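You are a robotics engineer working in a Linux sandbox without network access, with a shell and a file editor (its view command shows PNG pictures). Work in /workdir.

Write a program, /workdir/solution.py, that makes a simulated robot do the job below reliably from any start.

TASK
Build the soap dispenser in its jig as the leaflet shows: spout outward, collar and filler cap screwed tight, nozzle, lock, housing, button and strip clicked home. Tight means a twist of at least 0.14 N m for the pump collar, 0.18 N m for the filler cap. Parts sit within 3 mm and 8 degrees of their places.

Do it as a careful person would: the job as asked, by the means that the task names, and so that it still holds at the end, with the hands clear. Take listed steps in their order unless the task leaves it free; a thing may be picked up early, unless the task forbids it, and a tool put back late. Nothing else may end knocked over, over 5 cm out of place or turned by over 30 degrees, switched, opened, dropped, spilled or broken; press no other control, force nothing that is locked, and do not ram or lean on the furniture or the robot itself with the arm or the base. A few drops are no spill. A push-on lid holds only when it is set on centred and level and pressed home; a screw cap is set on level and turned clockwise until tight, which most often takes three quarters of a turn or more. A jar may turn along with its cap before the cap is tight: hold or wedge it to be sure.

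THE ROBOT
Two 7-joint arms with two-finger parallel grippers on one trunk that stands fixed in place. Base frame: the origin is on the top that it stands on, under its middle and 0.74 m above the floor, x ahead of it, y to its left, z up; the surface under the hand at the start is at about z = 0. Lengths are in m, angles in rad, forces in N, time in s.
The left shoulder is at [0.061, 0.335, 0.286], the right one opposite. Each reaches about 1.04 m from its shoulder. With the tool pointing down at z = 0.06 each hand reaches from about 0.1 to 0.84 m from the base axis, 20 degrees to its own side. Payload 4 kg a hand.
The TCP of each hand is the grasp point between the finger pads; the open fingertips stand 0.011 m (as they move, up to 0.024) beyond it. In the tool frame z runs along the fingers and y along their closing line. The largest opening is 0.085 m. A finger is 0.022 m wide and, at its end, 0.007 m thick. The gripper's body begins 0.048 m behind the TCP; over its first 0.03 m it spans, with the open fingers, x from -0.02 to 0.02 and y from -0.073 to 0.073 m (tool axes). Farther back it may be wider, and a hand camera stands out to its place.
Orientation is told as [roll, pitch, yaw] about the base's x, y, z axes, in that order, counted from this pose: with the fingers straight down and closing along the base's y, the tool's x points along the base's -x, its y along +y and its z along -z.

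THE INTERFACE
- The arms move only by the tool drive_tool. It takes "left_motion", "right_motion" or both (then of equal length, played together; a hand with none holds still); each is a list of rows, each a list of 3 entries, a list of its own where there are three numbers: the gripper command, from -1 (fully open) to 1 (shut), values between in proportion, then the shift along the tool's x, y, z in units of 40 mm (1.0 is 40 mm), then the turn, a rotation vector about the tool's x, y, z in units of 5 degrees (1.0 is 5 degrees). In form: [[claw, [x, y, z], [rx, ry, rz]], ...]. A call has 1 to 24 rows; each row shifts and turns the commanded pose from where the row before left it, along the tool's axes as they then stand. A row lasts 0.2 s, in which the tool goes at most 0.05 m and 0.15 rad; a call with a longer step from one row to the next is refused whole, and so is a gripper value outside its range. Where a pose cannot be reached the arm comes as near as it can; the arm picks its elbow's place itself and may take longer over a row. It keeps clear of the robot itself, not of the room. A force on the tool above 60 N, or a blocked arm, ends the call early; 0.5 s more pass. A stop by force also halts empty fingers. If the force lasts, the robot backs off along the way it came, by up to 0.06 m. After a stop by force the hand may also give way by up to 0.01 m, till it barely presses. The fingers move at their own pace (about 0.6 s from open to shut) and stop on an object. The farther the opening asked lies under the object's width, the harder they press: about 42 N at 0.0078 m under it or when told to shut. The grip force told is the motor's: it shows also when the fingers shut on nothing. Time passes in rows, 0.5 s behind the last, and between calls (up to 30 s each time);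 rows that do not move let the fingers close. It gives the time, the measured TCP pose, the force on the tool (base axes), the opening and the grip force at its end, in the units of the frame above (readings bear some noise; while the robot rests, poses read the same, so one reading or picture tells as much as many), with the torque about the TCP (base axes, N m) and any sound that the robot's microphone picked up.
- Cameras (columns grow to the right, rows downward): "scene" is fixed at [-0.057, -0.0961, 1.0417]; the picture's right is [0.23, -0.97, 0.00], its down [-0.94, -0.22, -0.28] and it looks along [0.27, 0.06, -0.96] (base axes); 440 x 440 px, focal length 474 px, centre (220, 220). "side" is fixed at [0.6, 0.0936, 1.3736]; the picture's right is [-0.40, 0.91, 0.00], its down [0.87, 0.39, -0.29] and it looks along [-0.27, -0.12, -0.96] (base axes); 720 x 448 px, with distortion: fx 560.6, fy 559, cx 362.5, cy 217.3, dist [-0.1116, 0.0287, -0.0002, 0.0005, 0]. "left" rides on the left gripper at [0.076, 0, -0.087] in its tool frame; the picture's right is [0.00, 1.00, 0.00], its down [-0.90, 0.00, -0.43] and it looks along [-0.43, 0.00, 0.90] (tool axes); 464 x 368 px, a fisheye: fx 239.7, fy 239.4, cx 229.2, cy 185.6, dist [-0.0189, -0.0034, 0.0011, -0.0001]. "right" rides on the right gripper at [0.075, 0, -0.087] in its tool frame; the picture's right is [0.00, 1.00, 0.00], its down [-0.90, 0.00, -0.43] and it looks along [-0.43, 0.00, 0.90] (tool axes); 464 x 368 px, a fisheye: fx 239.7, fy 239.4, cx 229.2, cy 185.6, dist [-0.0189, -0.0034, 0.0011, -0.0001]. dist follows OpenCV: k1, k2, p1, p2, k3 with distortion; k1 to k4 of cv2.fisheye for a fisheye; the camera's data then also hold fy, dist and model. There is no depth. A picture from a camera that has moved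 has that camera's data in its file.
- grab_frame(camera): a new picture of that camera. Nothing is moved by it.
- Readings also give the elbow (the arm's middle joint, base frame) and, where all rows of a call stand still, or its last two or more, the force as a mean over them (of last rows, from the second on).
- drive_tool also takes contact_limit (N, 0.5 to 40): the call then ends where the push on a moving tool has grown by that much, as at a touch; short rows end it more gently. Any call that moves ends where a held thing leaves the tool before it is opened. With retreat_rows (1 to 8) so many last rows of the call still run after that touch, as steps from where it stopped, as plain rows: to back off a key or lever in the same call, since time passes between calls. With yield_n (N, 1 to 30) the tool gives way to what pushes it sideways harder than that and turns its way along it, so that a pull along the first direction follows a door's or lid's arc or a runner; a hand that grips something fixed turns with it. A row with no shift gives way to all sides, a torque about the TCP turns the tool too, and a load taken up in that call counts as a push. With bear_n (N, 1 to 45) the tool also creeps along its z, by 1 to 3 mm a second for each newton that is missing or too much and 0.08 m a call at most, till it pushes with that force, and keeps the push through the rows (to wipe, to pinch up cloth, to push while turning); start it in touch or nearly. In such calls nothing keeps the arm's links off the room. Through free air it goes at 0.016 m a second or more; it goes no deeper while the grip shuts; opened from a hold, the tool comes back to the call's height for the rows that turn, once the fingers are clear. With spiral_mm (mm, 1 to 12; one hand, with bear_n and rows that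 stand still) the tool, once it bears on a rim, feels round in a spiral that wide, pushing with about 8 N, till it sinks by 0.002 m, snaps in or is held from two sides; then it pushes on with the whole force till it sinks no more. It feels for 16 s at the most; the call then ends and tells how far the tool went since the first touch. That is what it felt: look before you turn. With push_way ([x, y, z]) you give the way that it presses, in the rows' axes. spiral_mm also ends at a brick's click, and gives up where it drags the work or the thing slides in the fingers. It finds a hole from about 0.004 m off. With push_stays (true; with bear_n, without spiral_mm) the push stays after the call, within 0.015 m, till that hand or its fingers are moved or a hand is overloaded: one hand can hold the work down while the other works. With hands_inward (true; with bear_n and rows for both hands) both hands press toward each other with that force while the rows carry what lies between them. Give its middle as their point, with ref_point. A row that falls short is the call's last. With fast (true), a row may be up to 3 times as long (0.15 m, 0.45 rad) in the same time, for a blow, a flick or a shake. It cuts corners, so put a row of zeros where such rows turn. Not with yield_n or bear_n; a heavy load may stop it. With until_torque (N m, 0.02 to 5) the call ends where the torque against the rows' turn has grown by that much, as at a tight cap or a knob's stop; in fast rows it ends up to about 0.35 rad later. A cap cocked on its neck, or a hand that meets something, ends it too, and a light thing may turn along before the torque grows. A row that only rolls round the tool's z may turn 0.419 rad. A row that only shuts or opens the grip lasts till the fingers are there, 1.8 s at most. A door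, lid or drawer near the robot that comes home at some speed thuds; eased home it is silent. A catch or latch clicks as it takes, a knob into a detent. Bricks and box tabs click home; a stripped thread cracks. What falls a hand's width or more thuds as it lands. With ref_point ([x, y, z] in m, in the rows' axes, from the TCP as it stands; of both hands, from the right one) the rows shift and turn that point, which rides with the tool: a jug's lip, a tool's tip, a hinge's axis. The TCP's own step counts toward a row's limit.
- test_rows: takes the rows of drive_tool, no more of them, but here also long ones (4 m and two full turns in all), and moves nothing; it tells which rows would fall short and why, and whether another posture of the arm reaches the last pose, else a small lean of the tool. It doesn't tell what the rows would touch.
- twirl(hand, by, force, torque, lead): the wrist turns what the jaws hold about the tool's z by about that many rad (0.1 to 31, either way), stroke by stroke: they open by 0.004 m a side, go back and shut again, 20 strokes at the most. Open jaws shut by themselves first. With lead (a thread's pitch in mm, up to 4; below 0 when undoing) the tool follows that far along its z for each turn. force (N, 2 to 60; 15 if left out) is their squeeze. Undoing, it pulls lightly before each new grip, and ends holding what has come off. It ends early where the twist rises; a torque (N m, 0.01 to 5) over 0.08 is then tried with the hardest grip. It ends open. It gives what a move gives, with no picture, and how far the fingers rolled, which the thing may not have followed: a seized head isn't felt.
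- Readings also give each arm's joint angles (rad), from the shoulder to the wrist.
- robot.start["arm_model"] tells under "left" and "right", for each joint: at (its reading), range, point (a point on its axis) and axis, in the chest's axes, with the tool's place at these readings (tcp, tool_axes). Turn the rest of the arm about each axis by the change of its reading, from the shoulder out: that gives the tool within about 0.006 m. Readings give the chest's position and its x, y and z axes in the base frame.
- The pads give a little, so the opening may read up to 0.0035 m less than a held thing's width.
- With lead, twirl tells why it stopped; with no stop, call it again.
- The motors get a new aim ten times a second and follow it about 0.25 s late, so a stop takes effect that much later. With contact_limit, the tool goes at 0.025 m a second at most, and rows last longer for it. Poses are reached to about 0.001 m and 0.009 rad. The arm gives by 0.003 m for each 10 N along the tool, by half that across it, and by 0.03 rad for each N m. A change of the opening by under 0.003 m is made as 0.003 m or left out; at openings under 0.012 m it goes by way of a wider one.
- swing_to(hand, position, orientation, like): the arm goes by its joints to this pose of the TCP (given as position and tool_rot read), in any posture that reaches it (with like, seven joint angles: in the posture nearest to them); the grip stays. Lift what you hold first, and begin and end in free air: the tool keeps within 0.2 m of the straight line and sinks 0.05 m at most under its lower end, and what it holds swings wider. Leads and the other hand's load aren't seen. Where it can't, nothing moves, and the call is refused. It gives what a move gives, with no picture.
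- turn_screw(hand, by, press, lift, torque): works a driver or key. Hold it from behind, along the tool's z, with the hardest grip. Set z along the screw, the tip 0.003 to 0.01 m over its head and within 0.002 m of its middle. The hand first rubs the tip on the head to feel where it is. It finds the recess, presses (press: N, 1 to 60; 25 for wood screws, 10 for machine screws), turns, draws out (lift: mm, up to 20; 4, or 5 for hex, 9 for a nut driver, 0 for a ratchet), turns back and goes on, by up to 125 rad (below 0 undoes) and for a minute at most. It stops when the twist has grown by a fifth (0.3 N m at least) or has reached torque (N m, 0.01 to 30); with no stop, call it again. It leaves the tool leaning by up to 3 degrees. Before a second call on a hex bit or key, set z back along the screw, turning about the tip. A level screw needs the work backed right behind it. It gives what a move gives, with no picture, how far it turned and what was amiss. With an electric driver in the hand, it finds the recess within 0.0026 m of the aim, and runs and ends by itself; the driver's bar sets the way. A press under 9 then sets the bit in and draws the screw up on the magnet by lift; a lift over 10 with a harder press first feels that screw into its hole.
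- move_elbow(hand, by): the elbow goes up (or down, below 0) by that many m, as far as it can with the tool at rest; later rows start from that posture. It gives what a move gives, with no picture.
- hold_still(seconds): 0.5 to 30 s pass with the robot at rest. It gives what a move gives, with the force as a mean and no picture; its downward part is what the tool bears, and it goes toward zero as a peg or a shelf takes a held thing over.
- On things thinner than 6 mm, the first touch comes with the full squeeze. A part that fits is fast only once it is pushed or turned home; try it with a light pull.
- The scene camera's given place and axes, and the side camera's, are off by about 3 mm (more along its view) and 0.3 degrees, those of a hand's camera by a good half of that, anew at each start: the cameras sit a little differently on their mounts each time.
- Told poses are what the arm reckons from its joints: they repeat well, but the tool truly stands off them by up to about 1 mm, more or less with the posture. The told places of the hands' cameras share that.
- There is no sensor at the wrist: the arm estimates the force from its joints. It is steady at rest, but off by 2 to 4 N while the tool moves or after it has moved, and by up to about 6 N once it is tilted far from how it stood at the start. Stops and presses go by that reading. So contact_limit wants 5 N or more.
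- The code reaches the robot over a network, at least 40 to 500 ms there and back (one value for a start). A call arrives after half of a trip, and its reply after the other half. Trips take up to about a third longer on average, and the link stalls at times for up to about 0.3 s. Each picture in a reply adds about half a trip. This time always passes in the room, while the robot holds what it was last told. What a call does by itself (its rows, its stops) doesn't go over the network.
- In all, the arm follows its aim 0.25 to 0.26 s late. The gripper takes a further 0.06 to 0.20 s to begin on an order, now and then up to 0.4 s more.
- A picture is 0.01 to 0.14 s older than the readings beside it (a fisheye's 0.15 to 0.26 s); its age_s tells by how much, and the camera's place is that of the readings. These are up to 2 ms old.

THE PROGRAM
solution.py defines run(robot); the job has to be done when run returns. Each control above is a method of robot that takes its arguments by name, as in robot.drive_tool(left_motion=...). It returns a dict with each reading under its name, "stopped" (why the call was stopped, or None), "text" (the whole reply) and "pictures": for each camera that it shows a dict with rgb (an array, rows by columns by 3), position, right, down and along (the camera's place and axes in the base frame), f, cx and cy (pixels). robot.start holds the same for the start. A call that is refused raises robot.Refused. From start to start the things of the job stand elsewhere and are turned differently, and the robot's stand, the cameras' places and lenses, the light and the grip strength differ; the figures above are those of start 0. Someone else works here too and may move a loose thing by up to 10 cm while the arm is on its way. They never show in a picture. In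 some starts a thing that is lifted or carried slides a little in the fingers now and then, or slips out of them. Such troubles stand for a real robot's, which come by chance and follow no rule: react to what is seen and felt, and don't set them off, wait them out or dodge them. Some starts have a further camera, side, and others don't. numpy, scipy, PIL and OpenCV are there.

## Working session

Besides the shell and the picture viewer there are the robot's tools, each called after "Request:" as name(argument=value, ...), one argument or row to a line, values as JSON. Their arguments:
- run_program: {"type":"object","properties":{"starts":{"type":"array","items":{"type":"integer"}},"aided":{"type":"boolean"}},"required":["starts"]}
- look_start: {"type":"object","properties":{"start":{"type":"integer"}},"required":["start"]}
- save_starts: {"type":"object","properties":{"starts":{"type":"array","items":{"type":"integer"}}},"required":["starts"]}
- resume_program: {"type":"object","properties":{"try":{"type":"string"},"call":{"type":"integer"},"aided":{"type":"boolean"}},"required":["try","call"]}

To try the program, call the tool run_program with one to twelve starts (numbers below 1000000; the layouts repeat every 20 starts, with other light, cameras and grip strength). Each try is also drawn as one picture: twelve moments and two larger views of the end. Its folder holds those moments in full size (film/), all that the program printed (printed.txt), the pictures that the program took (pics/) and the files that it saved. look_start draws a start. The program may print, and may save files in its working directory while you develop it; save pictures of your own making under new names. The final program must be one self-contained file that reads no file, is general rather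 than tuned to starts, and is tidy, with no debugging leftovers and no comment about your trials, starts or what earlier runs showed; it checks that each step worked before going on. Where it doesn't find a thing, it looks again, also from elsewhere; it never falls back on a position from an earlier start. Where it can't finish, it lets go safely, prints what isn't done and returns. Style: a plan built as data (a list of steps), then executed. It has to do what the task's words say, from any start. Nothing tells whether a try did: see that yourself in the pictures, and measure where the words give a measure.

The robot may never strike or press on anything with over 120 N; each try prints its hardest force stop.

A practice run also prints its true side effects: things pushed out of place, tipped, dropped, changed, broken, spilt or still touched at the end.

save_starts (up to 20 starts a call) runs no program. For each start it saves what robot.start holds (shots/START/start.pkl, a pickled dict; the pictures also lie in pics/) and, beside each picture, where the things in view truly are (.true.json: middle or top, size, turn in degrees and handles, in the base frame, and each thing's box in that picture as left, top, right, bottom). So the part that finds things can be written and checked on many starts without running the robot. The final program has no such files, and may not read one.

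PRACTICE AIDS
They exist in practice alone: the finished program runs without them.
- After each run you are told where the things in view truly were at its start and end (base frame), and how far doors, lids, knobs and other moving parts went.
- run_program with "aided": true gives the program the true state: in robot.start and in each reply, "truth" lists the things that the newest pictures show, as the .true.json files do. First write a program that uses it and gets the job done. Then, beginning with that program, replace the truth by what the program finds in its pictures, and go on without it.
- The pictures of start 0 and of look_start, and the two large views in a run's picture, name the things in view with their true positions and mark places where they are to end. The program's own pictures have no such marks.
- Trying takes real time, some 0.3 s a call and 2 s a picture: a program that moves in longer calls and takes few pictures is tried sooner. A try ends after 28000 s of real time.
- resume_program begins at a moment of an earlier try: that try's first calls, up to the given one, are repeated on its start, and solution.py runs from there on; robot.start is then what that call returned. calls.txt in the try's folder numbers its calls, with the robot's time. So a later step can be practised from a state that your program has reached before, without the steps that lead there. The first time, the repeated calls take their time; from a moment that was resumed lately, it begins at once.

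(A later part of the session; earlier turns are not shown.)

```bash
cd /workdir && cat src/a_geometry.py src/b_arm.py src/c_drive.py
```

```text
"""Builds the soap dispenser in its jig, in the order of the leaflet."""
from dataclasses import dataclass, field
from functools import cached_property, lru_cache
from itertools import islice, product

import cv2
import numpy as np
from scipy.optimize import linear_sum_assignment
from scipy.spatial.transform import Rotation

MM = 0.001
DEG = np.pi / 180
UP = np.array([0.0, 0.0, 1.0])
DOWN_FRAME = np.diag([-1.0, 1.0, -1.0])


class Trouble(Exception):
    """A step did not work out."""


def first(option):
    return option[0]


# ---------------------------------------------------------------- geometry

def rot_x(a):
    c, s = np.cos(a), np.sin(a)
    return np.array([[1.0, 0, 0], [0, c, -s], [0, s, c]])


def rot_y(a):
    c, s = np.cos(a), np.sin(a)
    return np.array([[c, 0, s], [0, 1.0, 0], [-s, 0, c]])


def rot_z(a):
    c, s = np.cos(a), np.sin(a)
    return np.array([[c, -s, 0], [s, c, 0], [0, 0, 1.0]])


def rot_about(vector):
    return cv2.Rodrigues(np.asarray(vector, float))[0]


def turn_vector(matrix):
    return Rotation.from_matrix(matrix).as_rotvec()


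def wrap(angle, period=2 * np.pi):
    return (angle + period / 2) % period - period / 2


def length(v):
    return np.linalg.norm(v, axis=-1)


def unit(v):
    return v / (length(v)[..., None] + 1e-12)


class Pose:
    """A rigid frame; poses compose with @, and calling one maps points out of it."""

    def __init__(self, p=(0, 0, 0), R=None):
        self.p = np.array(p, float)
        self.R = np.eye(3) if R is None else np.array(R, float)

    def __matmul__(self, other):
        return Pose(self(other.p), self.R @ other.R)

    def __call__(self, points):
        return np.asarray(points, float) @ self.R.T + self.p

    def inv(self):
        return Pose(-self.p @ self.R, self.R.T)

    def moved(self, shift):
        return Pose(self.p + shift, self.R)

    def raised(self, height):
        return self.moved(UP * height)

    def changed(self, values):
        """Shifted along its own axes by the first three values, and turned about them by the last three."""
        return self @ Pose(values[:3], rot_about(values[3:]))

    def at_least(self, height):
        return self.raised(max(0.0, height - self.p[2]))

    def towards(self, other, share):
        turn = rot_about(turn_vector(self.R.T @ other.R) * share)
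        return Pose(self.p + (other.p - self.p) * share, self.R @ turn)

    def steps_to(self, other, count):
        return [self.towards(other, share) for share in np.linspace(0, 1, count + 1)[1:]]

    def angle_to(self, other):
        return np.arccos(np.clip((np.sum(self.R * other.R) - 1) / 2, -1, 1))

    @property
    def yaw(self):
        return np.arctan2(-self.R[0, 1], self.R[1, 1])

    @property
    def tilt(self):
        return np.arccos(np.clip(self.R[2, 2], -1, 1))


def play(x=0, y=0, z=0, roll=0, pitch=0, yaw=0):
    """Values for Pose.changed, from mm and degrees."""
    return np.array([x * MM, y * MM, z * MM, roll * DEG, pitch * DEG, yaw * DEG])


def pointing_down(yaw, lean=0.0):
    """Tool axes for fingers that point down, leant about their closing line."""
    return rot_z(yaw) @ rot_y(lean) @ DOWN_FRAME
# ---------------------------------------------------------------- the arms and the room

SIDES = {"left": 1.0, "right": -1.0}
SHOULDER = np.array([0.06, 0.33, 0.2857])
UPPER_ARM, FOREARM, HAND = 0.4209, 0.3145, 0.3095
JOINT_LOW = np.array([-2.85, -2.0, -1.0, 0.29, -1.5, -0.5, -2.85])
JOINT_HIGH = np.array([2.85, 2.0, 1.0, 2.49, 1.5, 1.94, 2.85])
WRIST_BEND = 0.3
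FULL_OPENING = 0.085
TURN_STEP = 0.14


def other_hand(hand):
    return "left" if hand == "right" else "right"


def forward(hand, q):
    """The tool's pose and the places of shoulder, elbow and wrist. The arms are mirror images."""
    mirror = np.diag([1, SIDES[hand], 1])
    upper = rot_z(-q[0]) @ rot_y(q[1])
    fore = upper @ rot_z(q[2]) @ rot_y(q[3])
    elbow = SHOULDER + upper[:, 2] * UPPER_ARM
    wrist = elbow + fore[:, 2] * FOREARM
    tool = fore @ rot_z(q[4]) @ rot_y(q[5]) @ rot_z(q[6] + np.pi)
    return (Pose(mirror @ (wrist + tool[:, 2] * HAND), mirror @ tool @ mirror),
            np.array([SHOULDER, elbow, wrist]) @ mirror)


def inverse(hand, pose):
    """Joint angles for a pose, with the elbow straight over the line from shoulder to wrist."""
    mirror = np.diag([1, SIDES[hand], 1])
    tool = mirror @ pose.R @ mirror
    reach = mirror @ pose.p - tool[:, 2] * HAND - SHOULDER
    q1 = -np.arctan2(reach[1], reach[0])
    q4 = np.arccos(np.clip((reach @ reach - UPPER_ARM ** 2 - FOREARM ** 2) / (2 * UPPER_ARM * FOREARM), -1, 1))
    q2 = np.arctan2(length(reach[:2]), reach[2]) - np.arctan2(FOREARM * np.sin(q4), UPPER_ARM + FOREARM * np.cos(q4))
    wrist = (rot_z(-q1) @ rot_y(q2 + q4)).T @ tool
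    q5 = wrap(np.arctan2(wrist[1, 2], wrist[0, 2]), np.pi)
    q6 = np.arctan2(wrist[:2, 2] @ [np.cos(q5), np.sin(q5)], wrist[2, 2])
    roll = (rot_z(q5) @ rot_y(q6)).T @ wrist
    return np.array([q1, q2, 0.0, q4, q5, q6, wrap(np.arctan2(roll[1, 0], roll[0, 0]) - np.pi)])


def tip_depth(opening):
    """How far the fingertips stand beyond the TCP."""
    return 0.011 + 0.05715 * (np.sqrt(1 - (opening / 0.1143 - 0.103) ** 2) - 0.767)


def lattice(x, y, z, gap):
    axes = [np.linspace(a, b, max(2, int(np.ceil((b - a) / gap)) + 1)) for a, b in (x, y, z)]
    return np.stack(np.meshgrid(*axes), -1).reshape(-1, 3)


@lru_cache(maxsize=64)
def hand_shape(opening):
    """Points on the fingers, and on the rest of the hand, in the tool frame."""
    y, tip = opening / 2, tip_depth(opening)
    finger = np.vstack([lattice((-0.011, 0.011), (y, y + 0.007), (tip - 0.038, tip), 0.0056),
                        lattice((-0.007, 0.007), (y + 0.012, y + 0.013), (tip - 0.038, tip - 0.007), 0.008)])
    link = np.vstack([lattice((-0.018, 0.018), (y, y + 0.031), (tip - 0.056, tip - 0.044), 0.016),
                      lattice((-0.02, 0.02), (0.0, 0.072), (-0.095, -0.062), 0.02)])
    body = np.vstack([link, link * [1, -1, 1],
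                      lattice((-0.056, 0.04), (-0.036, 0.036), (-0.16, -0.085), 0.026),
                      lattice((0.06, 0.09), (-0.02, 0.02), (-0.115, -0.086), 0.02),
                      lattice((0.09, 0.1), (-0.02, 0.02), (-0.115, -0.1), 0.02),
                      lattice((0.04, 0.088), (-0.046, 0.046), (-0.2, -0.157), 0.031),
                      lattice((-0.04, 0.04), (-0.04, 0.04), (-0.34, -0.19), 0.04)])
    return np.vstack([finger, finger * [1, -1, 1]]), body


def limb_points(joints):
    shares = np.linspace(0, 1, 7)[:, None]
    return np.vstack([joints[0] + shares[3:] * (joints[1] - joints[0]),
                      joints[1] + shares * (joints[2] - joints[1])])


@dataclass
class Block:
    """An obstacle: a box whose upright edges may be rounded."""
    pose: Pose
    half: tuple
    radius: float = 0.0


def upright_block(x, y, z, radius=0.0):
    low, high = np.array([x, y, z], float).T
    return Block(Pose((low + high) / 2), (high - low) / 2, radius)


def arm_blocks(hand, q):
    tool, joints = forward(hand, q)
    blocks = [Block(tool @ Pose((0.02, 0, -0.16)), (0.082, 0.075, 0.185))]
    for a, b in zip(joints, joints[1:]):
        z = unit(b - a)
        x = unit(np.cross(z, [0.1, 1, 0]))
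        blocks.append(Block(Pose((a + b) / 2, np.stack([x, np.cross(z, x), z], 1)),
                            (0.06, 0.06, length(b - a) / 2 + 0.05), 0.06))
    return blocks


class Room:
    """Distances to a set of blocks; those over FAR are not told apart."""
    FAR = 0.12

    def __init__(self, blocks):
        self.centres = np.array([b.pose.p for b in blocks])
        self.axes = np.array([b.pose.R for b in blocks])
        self.radii = np.array([b.radius for b in blocks])
        self.cores = np.array([b.half for b in blocks]) - self.radii[:, None] * [1, 1, 0]

    def distances(self, points, among):
        q = np.abs((points[None] - self.centres[among, None]) @ self.axes[among]) - self.cores[among, None]
        side = (np.hypot(np.maximum(q[..., 0], 0), np.maximum(q[..., 1], 0))
                + np.minimum(np.maximum(q[..., 0], q[..., 1]), 0) - self.radii[among, None])
        return np.hypot(np.maximum(side, 0), np.maximum(q[..., 2], 0)) + np.minimum(np.maximum(side, q[..., 2]), 0)

    def gap(self, points):
        middle = points.mean(0)
        rough, radius = self.distances(middle[None], slice(None))[:, 0], length(points - middle).max() + MM
        return self.distances(points, rough < min(rough.min() + radius, self.FAR) + radius).min(initial=self.FAR)

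    def hand_gaps(self, tool, opening):
        """The gaps of the fingers and of the rest of the hand."""
        return [self.gap(tool(points)) for points in hand_shape(round(opening, 3))]

    def way_out(self, tool, opening):
        """The shift for each metre that a hand rises from a pose: straight up or, under an overhang, backward."""
        def gap(way):
            return min(self.hand_gaps(tool.moved(way * rise), opening)[1] for rise in (0.025, 0.05, 0.075))

        return UP if gap(UP) > 0.016 else max((UP, tool.R[:, 2] / min(tool.R[2, 2], -0.4)), key=gap)

    def posture(self, hand, poses, joints=7):
        """The joint angles for poses that follow each other, if so many joints stay in range and the limbs clear."""
        qs = np.array([inverse(hand, pose) for pose in poses])
        fits = (qs > JOINT_LOW) & (qs < JOINT_HIGH) & (abs(np.diff(qs, axis=0, prepend=qs[:1])) < 1.2)
        if fits[:, :joints].all() and all(self.gap(limb_points(forward(hand, q)[1])) > 0.075 for q in qs):
            return list(qs)
        return None


def joint_path(hand, start, goal, q_start, q_goal, step):
    """Poses from start to goal as an even turn of all joints gives them, but at an even climb."""
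    def pose_at(share):
        tool = forward(hand, q_start + share * (q_goal - q_start))[0]
        tool.p[2] = start.p[2] + share * (goal.p[2] - start.p[2])
        return tool

    poses = [pose_at(share) for share in np.linspace(0, 1, 9)]
    pace = max(max(length(b.p - a.p) / step, a.angle_to(b) / TURN_STEP)
               for a, b in zip(poses, poses[1:]))
    return [pose_at(share) for share in np.linspace(0, 1, int(8.4 * pace) + 2)[1:-1]] + [goal]


# ---------------------------------------------------------------- driving

STILL = [0.0, 0.0, 0.0]


class Slipped(Trouble):
    """The part has left the fingers."""


class OutOfReach(Trouble):
    """The arm could not follow its rows, or found no way for a swing."""


class Arm:
    """One arm: keeps its commanded pose and turns poses into rows."""

    def __init__(self, rig, hand):
        self.rig, self.hand = rig, hand
        self.claw = -1.0
        self.aim = self.pose
        self.mount = Pose()
        self.load = None
        self.clicked = False

    def reading(self, name):
        return self.rig.readings[f"{self.hand}_{name}"]

    @property
    def pose(self):
        turn = Rotation.from_euler("xyz", self.reading("tool_rot")).as_matrix()
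        return Pose(self.reading("position"), turn @ DOWN_FRAME)

    @property
    def joints(self):
        return np.array(self.reading("joint angles"))

    @property
    def width(self):
        return self.reading("width")

    @property
    def force(self):
        return np.array(self.reading("wrist_force"))

    @property
    def holds(self):
        return self.reading("gripper_force") > 0.5 and self.width > 0.003

    def grips(self, width):
        return self.holds and abs(self.width - width) < 0.0028

    def rows(self, path, step, turn_step=TURN_STEP):
        rows = []
        for start, goal in zip([self.aim] + path, path):
            turn = turn_vector(start.R.T @ goal.R)
            n = max(1, int(np.ceil(max(length(goal.p - start.p) / step, length(turn) / turn_step))))
            shift = (goal.p - start.p) / n
            rows += [[self.claw, ((start.R @ rot_about(turn * i / n)).T @ shift / 0.04).tolist(),
                      (turn / n / (5 * DEG)).tolist()] for i in range(n)]
        return rows

    def drive(self, rows, goal, **options):
        for done in range(0, len(rows), 24):
            reply = self.rig.call("drive_tool", **{f"{self.hand}_motion": rows[done:done + 24]}, **options)
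            self.clicked |= "snap" in reply["text"]
            self.check(reply)
            if "out of reach" in reply["text"]:
                self.aim = self.pose
                raise OutOfReach(f"the {self.hand} arm fell short")
        self.aim = goal

    def check(self, reply):
        if reply["stopped"]:
            self.aim = self.pose
            if "left the tool" in reply["stopped"]:
                raise Slipped("it slipped in the fingers")
            raise Trouble(f"the {self.hand} arm was stopped: {reply['stopped']}")

    def go(self, *path, step=0.04, **options):
        """Goes straight from pose to pose, by so much a row."""
        rows = [row for row in self.rows(list(path), step, 1.06 * TURN_STEP) if np.abs(row[1:]).max() > 1e-6]
        self.drive(rows, path[-1], **options)

    def in_reach(self, path):
        waypoints = path[::-1 - len(path) // 20][::-1]
        reply = self.rig.call("test_rows", **{f"{self.hand}_motion": self.rows(waypoints, 9.0, 9.0)})
        return "every row is in reach" in reply["text"]

    def swing(self, goal, joints):
        angles = Rotation.from_matrix(goal.R @ DOWN_FRAME).as_euler("xyz")
        self.check(self.rig.call("swing_to", hand=self.hand, position=goal.p.tolist(),
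                                 orientation=angles.tolist(), like=joints.tolist()))
        self.aim = goal

    def jaws(self, opening):
        self.claw = float(np.clip(1 - 2 * opening / FULL_OPENING, -1, 1))
        self.drive([[self.claw, STILL, STILL]], self.aim)

    def rest(self):
        self.rig.call("hold_still", seconds=0.5)

    def look(self):
        self.rest()
        picture = self.rig.call("grab_frame", camera=self.hand)["pictures"][self.hand]
        return View(picture, self.pose, self.width, self.mount)


class Rig:
    """The robot with its newest readings."""

    def __init__(self, robot):
        self.robot = robot
        self.readings = dict(robot.start)
        self.arms = {hand: Arm(self, hand) for hand in SIDES}

    def call(self, control, **arguments):
        try:
            reply = getattr(self.robot, control)(**arguments)
        except self.robot.Refused as refusal:
            raise OutOfReach(f"{control} was refused: {refusal}") from None
        self.readings.update(reply)
        return reply
```

```bash
cd /workdir && cat src/d_shapes.py src/e_camera.py src/f_parts.py src/g_bench.py
```

```text
# ---------------------------------------------------------------- shapes

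CORNERS = np.array([(1, 1), (-1, 1), (-1, -1), (1, -1)])


class Solid:
    """A section of (radius, height) corners, in mm, swept round an axis or round a rectangle."""
    GRAIN = 0.1 * MM

    def __init__(self, section, at=(0, 0, 0), box=None, turn=None):
        self.section = np.array(section, float) * MM
        self.pose = Pose(np.array(at, float) * MM, turn)
        self.box = None if box is None else np.array(box, float) * MM
        half = self.section[:, 0].max() + (np.zeros(2) if box is None else self.box)
        self.low = np.r_[-half, self.section[:, 1].min()]
        self.high = np.r_[half, self.section[:, 1].max()]

    @cached_property
    def filled(self):
        """The section as a raster, drawn in a little so that the solid does not hide its own surface."""
        cells = np.round((self.section - [0, self.low[2]]) / self.GRAIN).astype(np.int32) + [0, 4]
        cells[cells[:, 0] == 0, 0] = -9
        filled = np.zeros(cells.max(0)[::-1] + 4, np.uint8)
        cv2.fillPoly(filled, [cells], 1)
        return cv2.erode(filled, np.ones((5, 5), np.uint8)) > 0

    def contains(self, points):
        x, y, z = np.moveaxis(points, -1, 0)
        radius = np.hypot(x, y) if self.box is None else np.maximum(abs(x) - self.box[0], abs(y) - self.box[1])
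        rows, columns = self.filled.shape
        return self.filled[np.clip((z - self.low[2]) / self.GRAIN + 4.5, 0, rows - 1).astype(int),
                           np.clip(radius / self.GRAIN + 0.5, 0, columns - 1).astype(int)]

    def hides(self, points, eye):
        way = eye - points + 1e-9
        a, b = (self.low - points) / way, (self.high - points) / way
        enter, leave = np.minimum(a, b).max(1).clip(0, 1), np.maximum(a, b).min(1).clip(0, 1)
        hit = enter < leave
        shares = enter[hit, None] + (leave - enter)[hit, None] * np.linspace(0, 1, 40) ** 1.5
        hit[hit] = self.contains(points[hit, None] + shares[..., None] * way[hit, None]).any(1)
        return hit

    def ring(self, radius, height, count=20):
        if self.box is not None:
            return np.c_[CORNERS * (self.box + radius), np.full(4, height)]
        angles = np.arange(count) * 2 * np.pi / count
        return np.stack([radius * np.cos(angles), radius * np.sin(angles), np.full(count, height)], 1)

    def bands(self):
        """The lower and upper ring of each stretch of the outer wall."""
        return [self.pose([self.ring(*a), self.ring(*b)])
                for a, b in zip(self.section, self.section[1:]) if b[1] > a[1]]

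    def blocks(self):
        """A block for each stretch of the outer wall; an open box has one for each of its sides."""
        bore = self.section[:, 0].min()
        for (r, z), (r2, z2) in zip(self.section, self.section[1:]):
            r, middle = max(r, r2), self.pose @ Pose(UP * (z + z2) / 2)
            if z2 <= z:
                continue
            if self.box is None:
                yield Block(middle, (r, r, (z2 - z) / 2), r)
            elif bore == 0:
                yield Block(middle, (*self.box + r, (z2 - z) / 2))
            else:
                for way, side in product(np.eye(2), (1, -1)):
                    yield Block(middle @ Pose([*side * way * (self.box + (r + bore) / 2), 0]),
                                (*np.where(way, (r - bore) / 2, self.box + r), (z2 - z) / 2))

    def edges(self, eye, gap):
        """Points on the creases, and on the outline as seen from eye, with their directions."""
        found = []

        def line(a, b):
            count = int(length(b - a) / gap + 0.3)
            shares = (np.arange(count)[:, None] + 0.5) / max(count, 1)
            found.append((a + shares * (b - a), np.tile(unit(b - a), (count, 1))))

        for (r, z), (r2, z2) in zip(self.section, np.roll(self.section, -1, 0)):
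            if r == 0:
                continue
            if self.box is not None:
                here, there = self.ring(r, z), self.ring(r2, z2)
                for k in range(4):
                    line(here[k], here[k - 1])
                    if z != z2:
                        line(here[k], there[k])
                continue
            points = self.ring(r, z, max(10, int(2 * np.pi * r / gap)))
            found.append((points, unit(np.cross(UP, points))))
            cosine = (r + (eye[2] - z) * (r2 - r) / (z2 - z)) / length(eye[:2]) if z2 > z else 1.0
            for side in (-1, 1) if abs(cosine) < 1 else ():
                out = rot_z(np.arctan2(eye[1], eye[0]) + side * np.arccos(cosine))[:, 0]
                line(out * r + UP * z, out * r2 + UP * z2)
        return np.vstack([f[0] for f in found]), np.vstack([f[1] for f in found])


def post(radius, low, high, bore=0.0, **where):
    return Solid([(bore, low), (radius, low), (radius, high), (bore, high)], **where)


def brick(half_x, half_y, low, high, at=(0, 0, 0), turn=None):
    least = min(half_x, half_y)
    return post(least, low, high, at=at, box=(half_x - least, half_y - least), turn=turn)


class Shape:
    """Solids that move together."""

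    def __init__(self, *solids):
        self.solids = solids
        self.bands = [band for solid in solids for band in solid.bands()]
        self.points = np.vstack([band.reshape(-1, 3) for band in self.bands])
        self.breaks = np.cumsum([band.size // 3 for band in self.bands])[:-1]
        self.low, self.high = self.points.min(0), self.points.max(0)
        self.middle, self.size = (self.low + self.high) / 2, self.high - self.low

    @cached_property
    def faces(self):
        """Polygons that enclose the shape, with points along their sides, as a fisheye bends them."""
        faces = []
        for band in self.bands:
            low, high = band[:, ::1 + band.shape[1] // 20]
            faces += [low, high] + [np.array([low[k - 1], low[k], high[k], high[k - 1]]) for k in range(len(low))]
        return [np.linspace(face, np.roll(face, -1, 0), 8, False, axis=1).reshape(-1, 3) for face in faces]

    def blocks(self, pose):
        return [Block(pose @ block.pose, block.half, block.radius) for solid in self.solids for block in solid.blocks()]

    def hides(self, points, eye):
        frames = [solid.pose.inv() for solid in self.solids]
        return np.any([solid.hides(frame(points), frame(eye)) for solid, frame in zip(self.solids, frames)], 0)

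    def edges(self, eye, gap):
        found = [(solid.pose, *solid.edges(solid.pose.inv()(eye), gap)) for solid in self.solids]
        return np.vstack([pose(p) for pose, p, _ in found]), np.vstack([t @ pose.R.T for pose, _, t in found])


def finger_shape(opening):
    """What the hand's own camera sees of the hand, in the tool frame."""
    y, tip = opening / 2 / MM, tip_depth(opening) / MM
    pieces = [(11, 3.6, tip - 38, tip, y + 3.6), (7.5, 3.5, tip - 38, tip - 6, y + 10.2),
              (14, 12, tip - 62, tip - 37, y + 11), (19, 40, tip - 75, tip - 48, y + 37)]
    return Shape(brick(38, 45, -100, -72),
                 *[brick(dx, dy, low, high, (0, side * at, 0)) for dx, dy, low, high, at in pieces for side in (-1, 1)])


# ---------------------------------------------------------------- cameras and edge fitting

GREY = np.float32([0.22, 0.12])
EDGE_CONTRAST = 10.0


class View:
    """A picture of a hand's camera. Its mount is the correction of the camera's told place."""

    def __init__(self, picture, tool, opening, mount):
        self.image = picture["rgb"].astype(np.float32)
        self.told = Pose(picture["position"], np.stack([picture[k] for k in ("right", "down", "along")], 1))
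        self.focal = np.array([picture["f"], picture["fy"]])
        self.centre = np.array([picture["cx"], picture["cy"]])
        self.bend = np.r_[np.array(picture["dist"])[::-1], 1.0]
        self.size = np.array(self.image.shape[1::-1])
        self.tool, self.opening = tool, opening
        self.set_mount(mount)

    def set_mount(self, mount):
        self.pose = self.told @ mount
        hand = self.cover([(finger_shape(self.opening), self.tool)])
        lit = np.zeros_like(hand)
        cv2.circle(lit, tuple(self.centre.astype(int).tolist()), int(0.99 * self.focal[0]), 1, -1)
        self.open = cv2.erode(lit & ~hand, np.ones((5, 5), np.uint8), borderValue=0) > 0

    @cached_property
    def tone(self):
        """Red and blue against green, and brightness, in logarithms and as compared with the green mat."""
        red, green, blue = np.moveaxis(np.log(cv2.GaussianBlur(self.image, (0, 0), 0.7) + 12), 2, 0)
        tone = np.dstack([red - green, blue - green, (red + green + blue) / 3])
        mat = self.open & (tone[..., 0] < -0.1) & (tone[..., 1] < -0.03)
        return tone - np.median(tone[mat if mat.any() else self.open], 0)

    @cached_property
    def marks(self):
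        """From -1 where the mat shows to 1 where something else does; shadows do not count."""
        hue = self.tone[..., :2] / GREY
        mat = (length(hue) < 0.6)[..., None] * self.open[..., None] * np.float32([1, 1])
        local = cv2.blur(hue * mat, (41, 41)) / (cv2.blur(mat, (41, 41)) + 0.02)
        change = length(hue - local)
        full = np.maximum(length(1 - local), 0.8 * cv2.dilate(change, np.ones((5, 5), np.uint8)))
        marks = np.clip(4 * change / full - 1.9, -1, 1).astype(np.float32)
        return cv2.morphologyEx(marks, cv2.MORPH_CLOSE, np.ones((3, 3), np.uint8))

    def lens(self, points):
        """Pixels of points that are given in the camera's frame."""
        aside = np.hypot(points[..., 0], points[..., 1]) + 1e-12
        angle = np.arctan2(aside, points[..., 2]).clip(0, 1.7)
        scale = angle * np.polyval(self.bend, angle ** 2) / aside
        return self.centre + self.focal * points[..., :2] * scale[..., None]

    def project(self, points):
        return self.lens(self.pose.inv()(points))

    def ground(self, pixels, height=0.0):
        """Where the rays through pixels meet a level plane."""
        flat = (np.asarray(pixels, float) - self.centre) / self.focal
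        angle = bent = length(flat)
        for _ in range(4):
            angle = bent / np.polyval(self.bend, angle ** 2)
        rays = np.concatenate([unit(flat) * np.sin(angle)[..., None], np.cos(angle)[..., None]], -1) @ self.pose.R.T
        return self.pose.p + rays * ((height - self.pose.p[2]) / np.minimum(rays[..., 2:], -0.02))

    def mat_points(self, height=0.0):
        return self.ground(np.stack(np.meshgrid(*map(np.arange, self.size)), -1), height)

    def changes(self, before):
        """From -1 where an earlier view from the same place shows the same to 1 where it does not; shadows count 0."""
        old = cv2.remap(before.tone, before.project(self.mat_points(0.02)).astype(np.float32), None, cv2.INTER_LINEAR)
        near = np.ones((3, 3), np.uint8)
        more, less = np.maximum(self.tone - cv2.dilate(old, near), 0), np.maximum(cv2.erode(old, near) - self.tone, 0)
        change = np.max([length((more + less)[..., :2]) / 0.05, more[..., 2] / 0.06, less[..., 2] / 0.5], 0)
        return np.where(change > 1, 1, np.where(less[..., 2] > 0.05, 0, -1)).astype(np.float32)

    def lookup(self, picture, pixels):
        column, row = np.moveaxis(np.clip(np.round(pixels), 0, self.size - 1).astype(int), -1, 0)
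        return picture[row, column]

    def sees(self, points):
        return self.lookup(self.open, self.project(points))

    def cover(self, things):
        """The pixels that these shapes cover at their poses."""
        mask = np.zeros(self.image.shape[:2], np.uint8)
        for shape, pose in things:
            for face in shape.faces:
                points = self.pose.inv()(pose(face))
                if (points[:, 2] > 0).any():
                    cv2.fillPoly(mask, [np.round(self.lens(points) * 8).astype(np.int32)], 1, cv2.LINE_8, 3)
        return mask

    def patch(self, points, breaks, pose, border):
        """The outline of some convex clusters of points in a patch of its own, and the patch's first pixel."""
        pixels = self.project(pose(points))
        corner = np.floor(pixels.min(0)).astype(int) - border
        mask = np.zeros((np.ceil(pixels.max(0)).astype(int) + border + 1 - corner)[::-1], np.uint8)
        for hull in np.split(np.round((pixels - corner) * 8).astype(np.int32), breaks):
            cv2.fillConvexPoly(mask, cv2.convexHull(hull), 1, cv2.LINE_8, 3)
        return mask, corner

    def pixel_size(self, point):
        return length(point - self.pose.p) / self.focal[0]


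class Tracing:
    """The edges that a group of shapes should show in one view, kept in the group's frame."""

    def __init__(self, view, frame, members, others=(), spacing=3.0):
        self.view = view
        eye, found = view.pose.p, []
        placed = [(shape, frame @ pose) for shape, pose in members]
        for shape, pose in placed:
            points, ways = shape.edges(pose.inv()(eye), spacing * view.pixel_size(pose(shape.middle)))
            found.append((pose(points), ways @ pose.R.T))
        points, ways = np.vstack([f[0] for f in found]), np.vstack([f[1] for f in found])
        shown = view.sees(points)
        for shape, pose in placed + list(others):
            shown[shown] = ~shape.hides(pose.inv()(points[shown]), pose.inv()(eye))
        self.points, self.ways = frame.inv()(points[shown]), ways[shown] @ frame.R

    def contrast(self, seen_as, reach):
        """Each point's pixel, the edge's normal, and the contrast along it in steps of half a pixel."""
        pixels = self.view.lens(seen_as(self.points))
        along = unit(self.view.lens(seen_as(self.points + 1e-4 * self.ways)) - pixels)
        normal = along[:, ::-1] * [-1, 1]
        steps = np.arange(-2 * reach - 1, 2 * reach + 2)[None, :, None] / 2
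        colours = sum(cv2.remap(self.view.image, (pixels[:, None] + steps * normal[:, None] + k * along[:, None])
                                .astype(np.float32), None, cv2.INTER_CUBIC) for k in (-1, 0, 1)) / 3
        return pixels, normal, length(colours[:, 2:] - colours[:, :-2])

    def match(self, seen_as, reach):
        """The nearest clear edge for each point: its pixel, the normal, and a weight."""
        pixels, normal, contrast = self.contrast(seen_as, reach + 1)
        inner = contrast[:, 1:-1]
        offsets = np.arange(-2 * reach - 1, 2 * reach + 2) / 2
        merit = (inner >= contrast[:, 2:]) * (inner > contrast[:, :-2]) * inner / (1 + (1.5 * offsets / reach) ** 2)
        rows, best = np.arange(len(pixels)), merit.argmax(1)
        before, peak, after = (contrast[rows, best + k] for k in range(3))
        offset = offsets[best] + 0.5 * np.clip(0.5 * (before - after) / (before - 2 * peak + after - 1e-9), -1, 1)
        weight = (merit.max(1) > 0) * peak ** 2 / (peak ** 2 + EDGE_CONTRAST ** 2)
        return pixels + offset[:, None] * normal, normal, weight


@dataclass
class Fit:
    """The values found, the share of the expected edge points that the pictures bear out, and their number."""
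    values: np.ndarray
    support: float
    count: int


def edge_slopes(tracing, seen_as, values, normal):
    """The pixels at these values, and how far each value moves them along the normals."""
    def pixels(v):
        return tracing.view.lens(seen_as(v)(tracing.points))

    here = pixels(values)
    return here, np.stack([((pixels(values + step) - here) * normal).sum(1) * 1e5
                           for step in np.eye(len(values)) * 1e-5], 1)


def search_edges(tracing, seen_as, spans):
    """The values, within their spans round zero, at which the most edges meet contrast."""
    zero = np.zeros(len(spans))
    _, slopes = edge_slopes(tracing, seen_as, zero, tracing.contrast(seen_as(zero), 0)[1])
    travel = np.percentile(abs(slopes), 90, axis=0) * spans
    reach = int(min(40, travel.sum() + 2))
    contrast = tracing.contrast(seen_as(zero), reach)[2]
    crest = np.maximum(contrast - 0.7 * cv2.blur(contrast, (11, 1)), 0)
    merit = crest / (crest + 0.6 * EDGE_CONTRAST)
    axes = [np.linspace(-span, span, 2 * int(min(pixels, 14)) + 1) if pixels >= 1 else [0.0]
            for span, pixels in zip(spans, travel)]
    trials = np.array(list(product(*axes)))
    some = np.arange(0, len(merit), 1 + len(merit) // 300)
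    columns = np.clip(np.round(2 * (reach + trials @ slopes[some].T)), 0, 4 * reach).astype(int)
    return trials[merit[some, columns].sum(1).argmax()]


def fit_edges(tracings, spreads, values, reaches=(2, 2, 1)):
    """Least squares for values that place each tracing in its camera's frame; they are expected near zero."""
    stiffness = np.diag((0.6 / (np.array(spreads) + 1e-6)) ** 2)
    for reach in reaches:
        matches = [tracing.match(seen_as(values), reach) for tracing, seen_as in tracings]
        misses, slopes = [], []
        for (tracing, seen_as), (target, normal, _) in zip(tracings, matches):
            pixels, slope = edge_slopes(tracing, seen_as, values, normal)
            misses.append(((target - pixels) * normal).sum(1))
            slopes.append(slope)
        miss, slope = np.concatenate(misses), np.vstack(slopes)
        strength, change = np.concatenate([m[2] for m in matches]), np.zeros(len(values))
        for width in (1.0, 0.7, 0.5, 0.5):
            weight = strength / (1 + ((miss - slope @ change) / (width * reach ** 0.5)) ** 2)
            firmness = slope.T @ (slope * weight[:, None]) + stiffness
            change = np.linalg.solve(firmness, slope.T @ (weight * miss) - stiffness @ values)
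        values = values + change
    met = strength * np.exp(-((miss - slope @ change) / 0.9) ** 2)
    return Fit(values, met.mean(), len(met))


def settle(views, pose, members, spans, spreads, others=()):
    """Shapes that move together, moved from pose till their edges meet those in the views.

    The best match is sought within the spans; from there the pose gives way by about the spreads.
    """
    for search in (True, False) if spans.any() else (False,):
        tracings = [Tracing(view, pose, members, others) for view in views]
        pairs = [(t, lambda v, t=t, at=pose: t.view.pose.inv() @ at.changed(v)) for t in tracings if len(t.points) > 12]
        if not pairs:
            return pose, Fit(play(), 0.0, 0)
        if search:
            pose = pose.changed(search_edges(*max(pairs, key=lambda pair: len(pair[0].points)), spans))
    fit = fit_edges(pairs, spreads, play())
    return pose.changed(fit.values), fit


# ---------------------------------------------------------------- the workplace and the kit, in mm

ROBOT = Shape(post(53, 0, 85), brick(96, 32, 75, 130, (-24, 0, 0)), brick(111, 30, 100, 1200, (-89, 0, 0)),
              *[post(50, 0, 340, at=(60, 330 * side, 0)) for side in SIDES.values()])
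BOARD = Shape(brick(56, 150, 0, 10), Solid([(34.7, 10), (39.7, 10), (39.7, 16), (34.7, 16)], box=(0, 92)),
              *[post(3.9, 10, 11.5, at=(46 * i, 140.4 * j, 0)) for i, j in CORNERS])
PLATE = Shape(brick(33, 125, 10, 14),
              Solid([(25.5, 14), (29.7, 14), (29.7, 37.4), (27.9, 37.4), (25.5, 33)], (0, -32.35, 0), (0, 37.6)),
              brick(25.5, 3, 14, 24, (0, -77, 0)),
              Solid([(17.4, 14), (26, 14), (26, 19.8), (23.2, 26.2), (19.25, 26.2), (17.4, 21.8)], (0, 70.3, 0), (0, 0)),
              Solid([(8.1, 14), (11.4, 14), (11.4, 26.6), (8.9, 26.6), (8.1, 24.5)], (0, -113.4, 0)),
              Solid([(0, 14), (3.8, 14), (3.8, 21.5), (3.1, 23), (0, 23)], (0, 112.8, 0)),
              Solid([(0, 14), (5.6, 14), (5.6, 21), (5.0, 22), (0, 22)], (0, 9.6, 0)))
LEAFLET_FACE = brick(160, 210, -4, 0, (89.5, 0, 132.6), rot_y(-56 * DEG))
LEAFLET = Shape(LEAFLET_FACE, brick(92, 210, 0, 3, (101, 0, 0)), brick(45, 210, 0, 130, (148, 0, 0)))
SURROUNDINGS = [upright_block((0.375, 1), (-2, 2), (0, 2)), upright_block((-1, 1), (0.61, 1), (0, 2)),
                upright_block((0.15, 1), (-1, -0.42), (0, 0.28))]
OWN_SIDE = (-0.37, 0.6)


class Part:
    """A part, in a frame on its underside whose x is the line on which the fingers close on it.

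    tone: its colour as View.tone tells it; ways: how many ways round it fits, 0 if it is round;
    width: what the pads span; tip: the fingertips' height on it; squeeze: how much less the jaws are told;
    lying: how else it may be laid out, as (tilt, spin); pinches: how it is taken to be moved, the best way first,
    as (middle, axis, width); reversible: it fits either way up; spins: the pads do not set its turn, which matters;
    mirrors: it is shiny.
    """

    def __init__(self, name, solids, tone, ways, width, tip, squeeze=10, lying=(), pinches=(),
                 reversible=False, spins=False, mirrors=False):
        self.name, self.shape, self.tone = name, Shape(*solids), np.array(tone)
        self.ways, self.width, self.tip, self.squeeze = ways, width * MM, tip * MM, squeeze * MM
        self.turns = [Pose(R=rot_z(a)) for a in np.linspace(0, 2 * np.pi, ways or 24, endpoint=False)]
        self.pinches = [(np.array(middle) * MM, axis, span * MM)
                        for middle, axis, span in pinches or [((0, 0, tip + 4), 0, width)]]
        self.reversible, self.spins, self.mirrors = reversible, spins, mirrors
        self.rests = [self.resting(tilt * DEG, spin * DEG) for tilt, spin in [(0, 0), *lying]]

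    def outline(self, pose):
        """The points that span what shows of the part; on its side, a shiny one mirrors the mat at its flanks."""
        return self.shape.points * ([0.8, 0.8, 1] if self.mirrors and abs(pose.R[2, 2]) < 0.7 else 1)

    def resting(self, tilt, spin):
        pose = Pose(R=rot_x(tilt) @ rot_z(spin))
        return pose.moved(-np.r_[pose(self.shape.middle)[:2], pose(self.shape.points)[:, 2].min()])


SEAL = Part("tank seal", [post(11.8, 0, 10, 6.2)], (0.61, -0.55, 0.05), 0, 22.9, 6, squeeze=1,
            pinches=[((0, 0, 8), 0, 22.9), ((0, 0, 5), 2, 10)], reversible=True)
LOCK = Part("lock barrel", [Solid([(0, 0), (7.9, 0), (7.9, 26), (9.9, 26), (9.9, 32), (2.7, 32), (2.7, 26), (0, 26)])],
            (0.2, 0.1, 0.25), 0, 19.7, 23, lying=[(85.6, 0)],
            pinches=[((0, 0, 29), 0, 19.7), ((0, 0, 16), 2, 32), ((0, 0, 13), 0, 15.8)], mirrors=True)
NOZZLE = Part("soap nozzle", [Solid([(4, 0), (7.4, 0), (7.4, 25), (0, 25), (0, 10), (4, 10)]),
                              post(3.6, 0, 19, at=(0, 0, 19), turn=rot_x(-np.pi / 2))],
              (0.18, 0.13, -0.5), 1, 14.8, 12, lying=[(90, 101), (90, -101)],
              pinches=[((0, 5.8, 19), 1, 26.4), ((0, 0, 12.5), 2, 25), ((0, 0, 16), 0, 14.8)], spins=True)
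BODY = Part("pump body", [brick(17.1, 17.1, 0, 27), post(12.4, 27, 39.5, 8.8)], (0.24, 0.09, 0.5), 4, 33.9, 16,
            pinches=[((0, 0, 18), 0, 33.9), ((0, 0, 35), 0, 24.8), ((0, 0, 8), 0, 33.9)])
VALVE = Part("check valve", [Solid([(0, 0), (8.4, 0), (8.4, 3), (4.1, 3), (4.1, 19.5), (0, 19.5)])],
             (1.1, 0.0, -0.2), 0, 8.1, 15, pinches=[((0, 0, 17), 0, 8.1), ((0, 0, 12), 0, 8.1), ((0, 0, 1.5), 0, 16.8)])
SPRING = Part("pump spring", [post(8, 0, 21, 6.2)], (0.2, 0.1, 0.0), 0, 15.9, 15, squeeze=2,
              pinches=[((0, 0, 15), 0, 15.9)], reversible=True)
PISTON = Part("blue piston", [Solid([(0, 0), (8.4, 0), (8.4, 9.5), (4, 9.5), (4, 38), (0, 38)])],
              (-0.27, 0.53, -0.15), 0, 8.1, 26, pinches=[((0, 0, 20), 0, 8.1), ((0, 0, 32), 0, 8.1), ((0, 0, 6), 0, 16.8)])
COLLAR = Part("pump collar", [Solid([(13, 0), (16.9, 0), (16.9, 14), (4.5, 14), (4.5, 12), (13, 12)])],
              (0.23, 0.11, 0.7), 0, 33.4, 3, pinches=[((0, 0, 7), 0, 33.4), ((0, 0, 7), 2, 14)])
HOUSING = Part("pump housing", [Solid([(26, 0), (29, 0), (29, 48), (0, 48), (0, 45), (26, 45)], box=(0, 0)),
                                post(5.8, 44.9, 48.1)], (0.2, 0.16, -0.5), 4, 58, 33,
               pinches=[((0, 0, 26), 0, 58), ((0, 0, 37), 0, 58), ((0, 0, 14), 0, 58)])
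BUTTON = Part("push button", [Solid([(4.3, 0), (22, 0), (22, 13.5), (20.6, 15), (0, 15), (0, 10), (4.3, 10)])],
              (0.21, 0.14, 0.3), 0, 43.5, 3, pinches=[((0, 0, 7), 0, 43.5), ((0, 0, 7.5), 2, 15)])
TANK = Part("soap tank", [brick(25.1, 62.7, 0, 39.5), post(13.5, 39.5, 55.5, 9.3, at=(0, -41.5, 0)),
                          post(2.6, 39.5, 44.5), post(2.6, 39.5, 44.5, at=(0, 45.3, 0))], (0.25, 0.11, 0.8), 1, 49.9, 24,
            pinches=[*[((0, y, 24), 0, 49.9) for y in (0, 25, -25)], ((0, -41.5, 51), 1, 27),
                     ((10, 22, 20), 2, 39.5), ((-10, 22, 20), 2, 39.5)])
STRIP = Part("front strip", [brick(14, 36, 0, 11), brick(11.3, 33.3, 10.8, 11.1)], (0.2, 0.15, 0.05), 2, 28.1, 3,
             pinches=[((0, 0, 6), 0, 28.1), ((0, 0, 6), 1, 72), ((0, 22, 6), 0, 28.1), ((0, 0, 5.5), 2, 11)])
SIEVE = Part("filler sieve", [Solid([(0, 0), (8.7, 0), (8.7, 14), (12.5, 14), (12.5, 21), (7.7, 21), (7, 3), (0, 3)])],
             (-0.33, -0.25, 0.05), 0, 24.6, 16, pinches=[((0, 0, 17.5), 0, 24.6), ((0, 0, 7), 0, 17.4)])
CAP = Part("filler cap", [Solid([(14.5, 0), (18.1, 0), (18.1, 18), (0, 18), (0, 15), (14.5, 15)])],
           (0.49, 0.28, 0.67), 0, 35.7, 6, pinches=[((0, 0, 9), 0, 35.7), ((0, 0, 9), 2, 18)])
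KIT = [SEAL, LOCK, NOZZLE, BODY, VALVE, SPRING, PISTON, COLLAR, HOUSING, BUTTON, TANK, STRIP, SIEVE, CAP]


# ---------------------------------------------------------------- what is known of the workplace

class Bench:
    """The jig, the leaflet and the parts: loose ones in the base frame, seated ones in the plate's.

    upset: the parts that may lie any way up; astray: where parts were last before they went missing;
    mistaken: the places where a close look did not bear a part out.
    """

    def __init__(self):
        self.board = self.plate = self.leaflet = None
        self.loose, self.seated, self.astray = {}, {}, {}
        self.upset, self.mistaken = set(), []

    def lose(self, part):
        self.astray[part] = self.loose.pop(part)(part.shape.middle)

    def drop(self, part, place):
        self.astray[part] = place
        self.upset.add(part)

    def doubts(self, part, place):
        return sum(other is part and length((spot - place)[:2]) < 0.025 for other, spot in self.mistaken)

    def missing(self):
        return [part for part in KIT if part not in self.loose and part not in self.seated]

    def lies_in(self, step):
        """Whether a loose part rests in its seat."""
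        pose, home = self.loose[step.part], self.plate @ step.seat
        turned = step.part.ways and abs(wrap(pose.yaw - home.yaw, 2 * np.pi / step.part.ways)) > 6 * DEG
        return length(pose.p - home.p) < 0.004 and pose.tilt < 8 * DEG and not turned

    def owns(self, point):
        """Whether a place lies on this workplace, and not on the neighbour's."""
        x, y, _ = self.board.inv()(point)
        return x < 0.375 and OWN_SIDE[0] < y < OWN_SIDE[1]

    def assembly(self):
        return [(PLATE, Pose())] + [(part.shape, pose) for part, pose in self.seated.items()]

    def fixtures(self):
        found = [(ROBOT, Pose())]
        if self.board is not None:
            found += [(BOARD, self.board)] + [(shape, self.plate @ pose) for shape, pose in self.assembly()]
        return found + ([] if self.leaflet is None else [(LEAFLET, self.leaflet)])

    def things(self, but=None):
        return self.fixtures() + [(part.shape, pose) for part, pose in self.loose.items() if part is not but]

    def blocks(self, but=None):
        blocks = [block for shape, pose in self.things(but) for block in shape.blocks(pose)]
        if self.board is not None:
            blocks += [Block(self.board @ block.pose, block.half) for block in SURROUNDINGS]
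        return blocks
```

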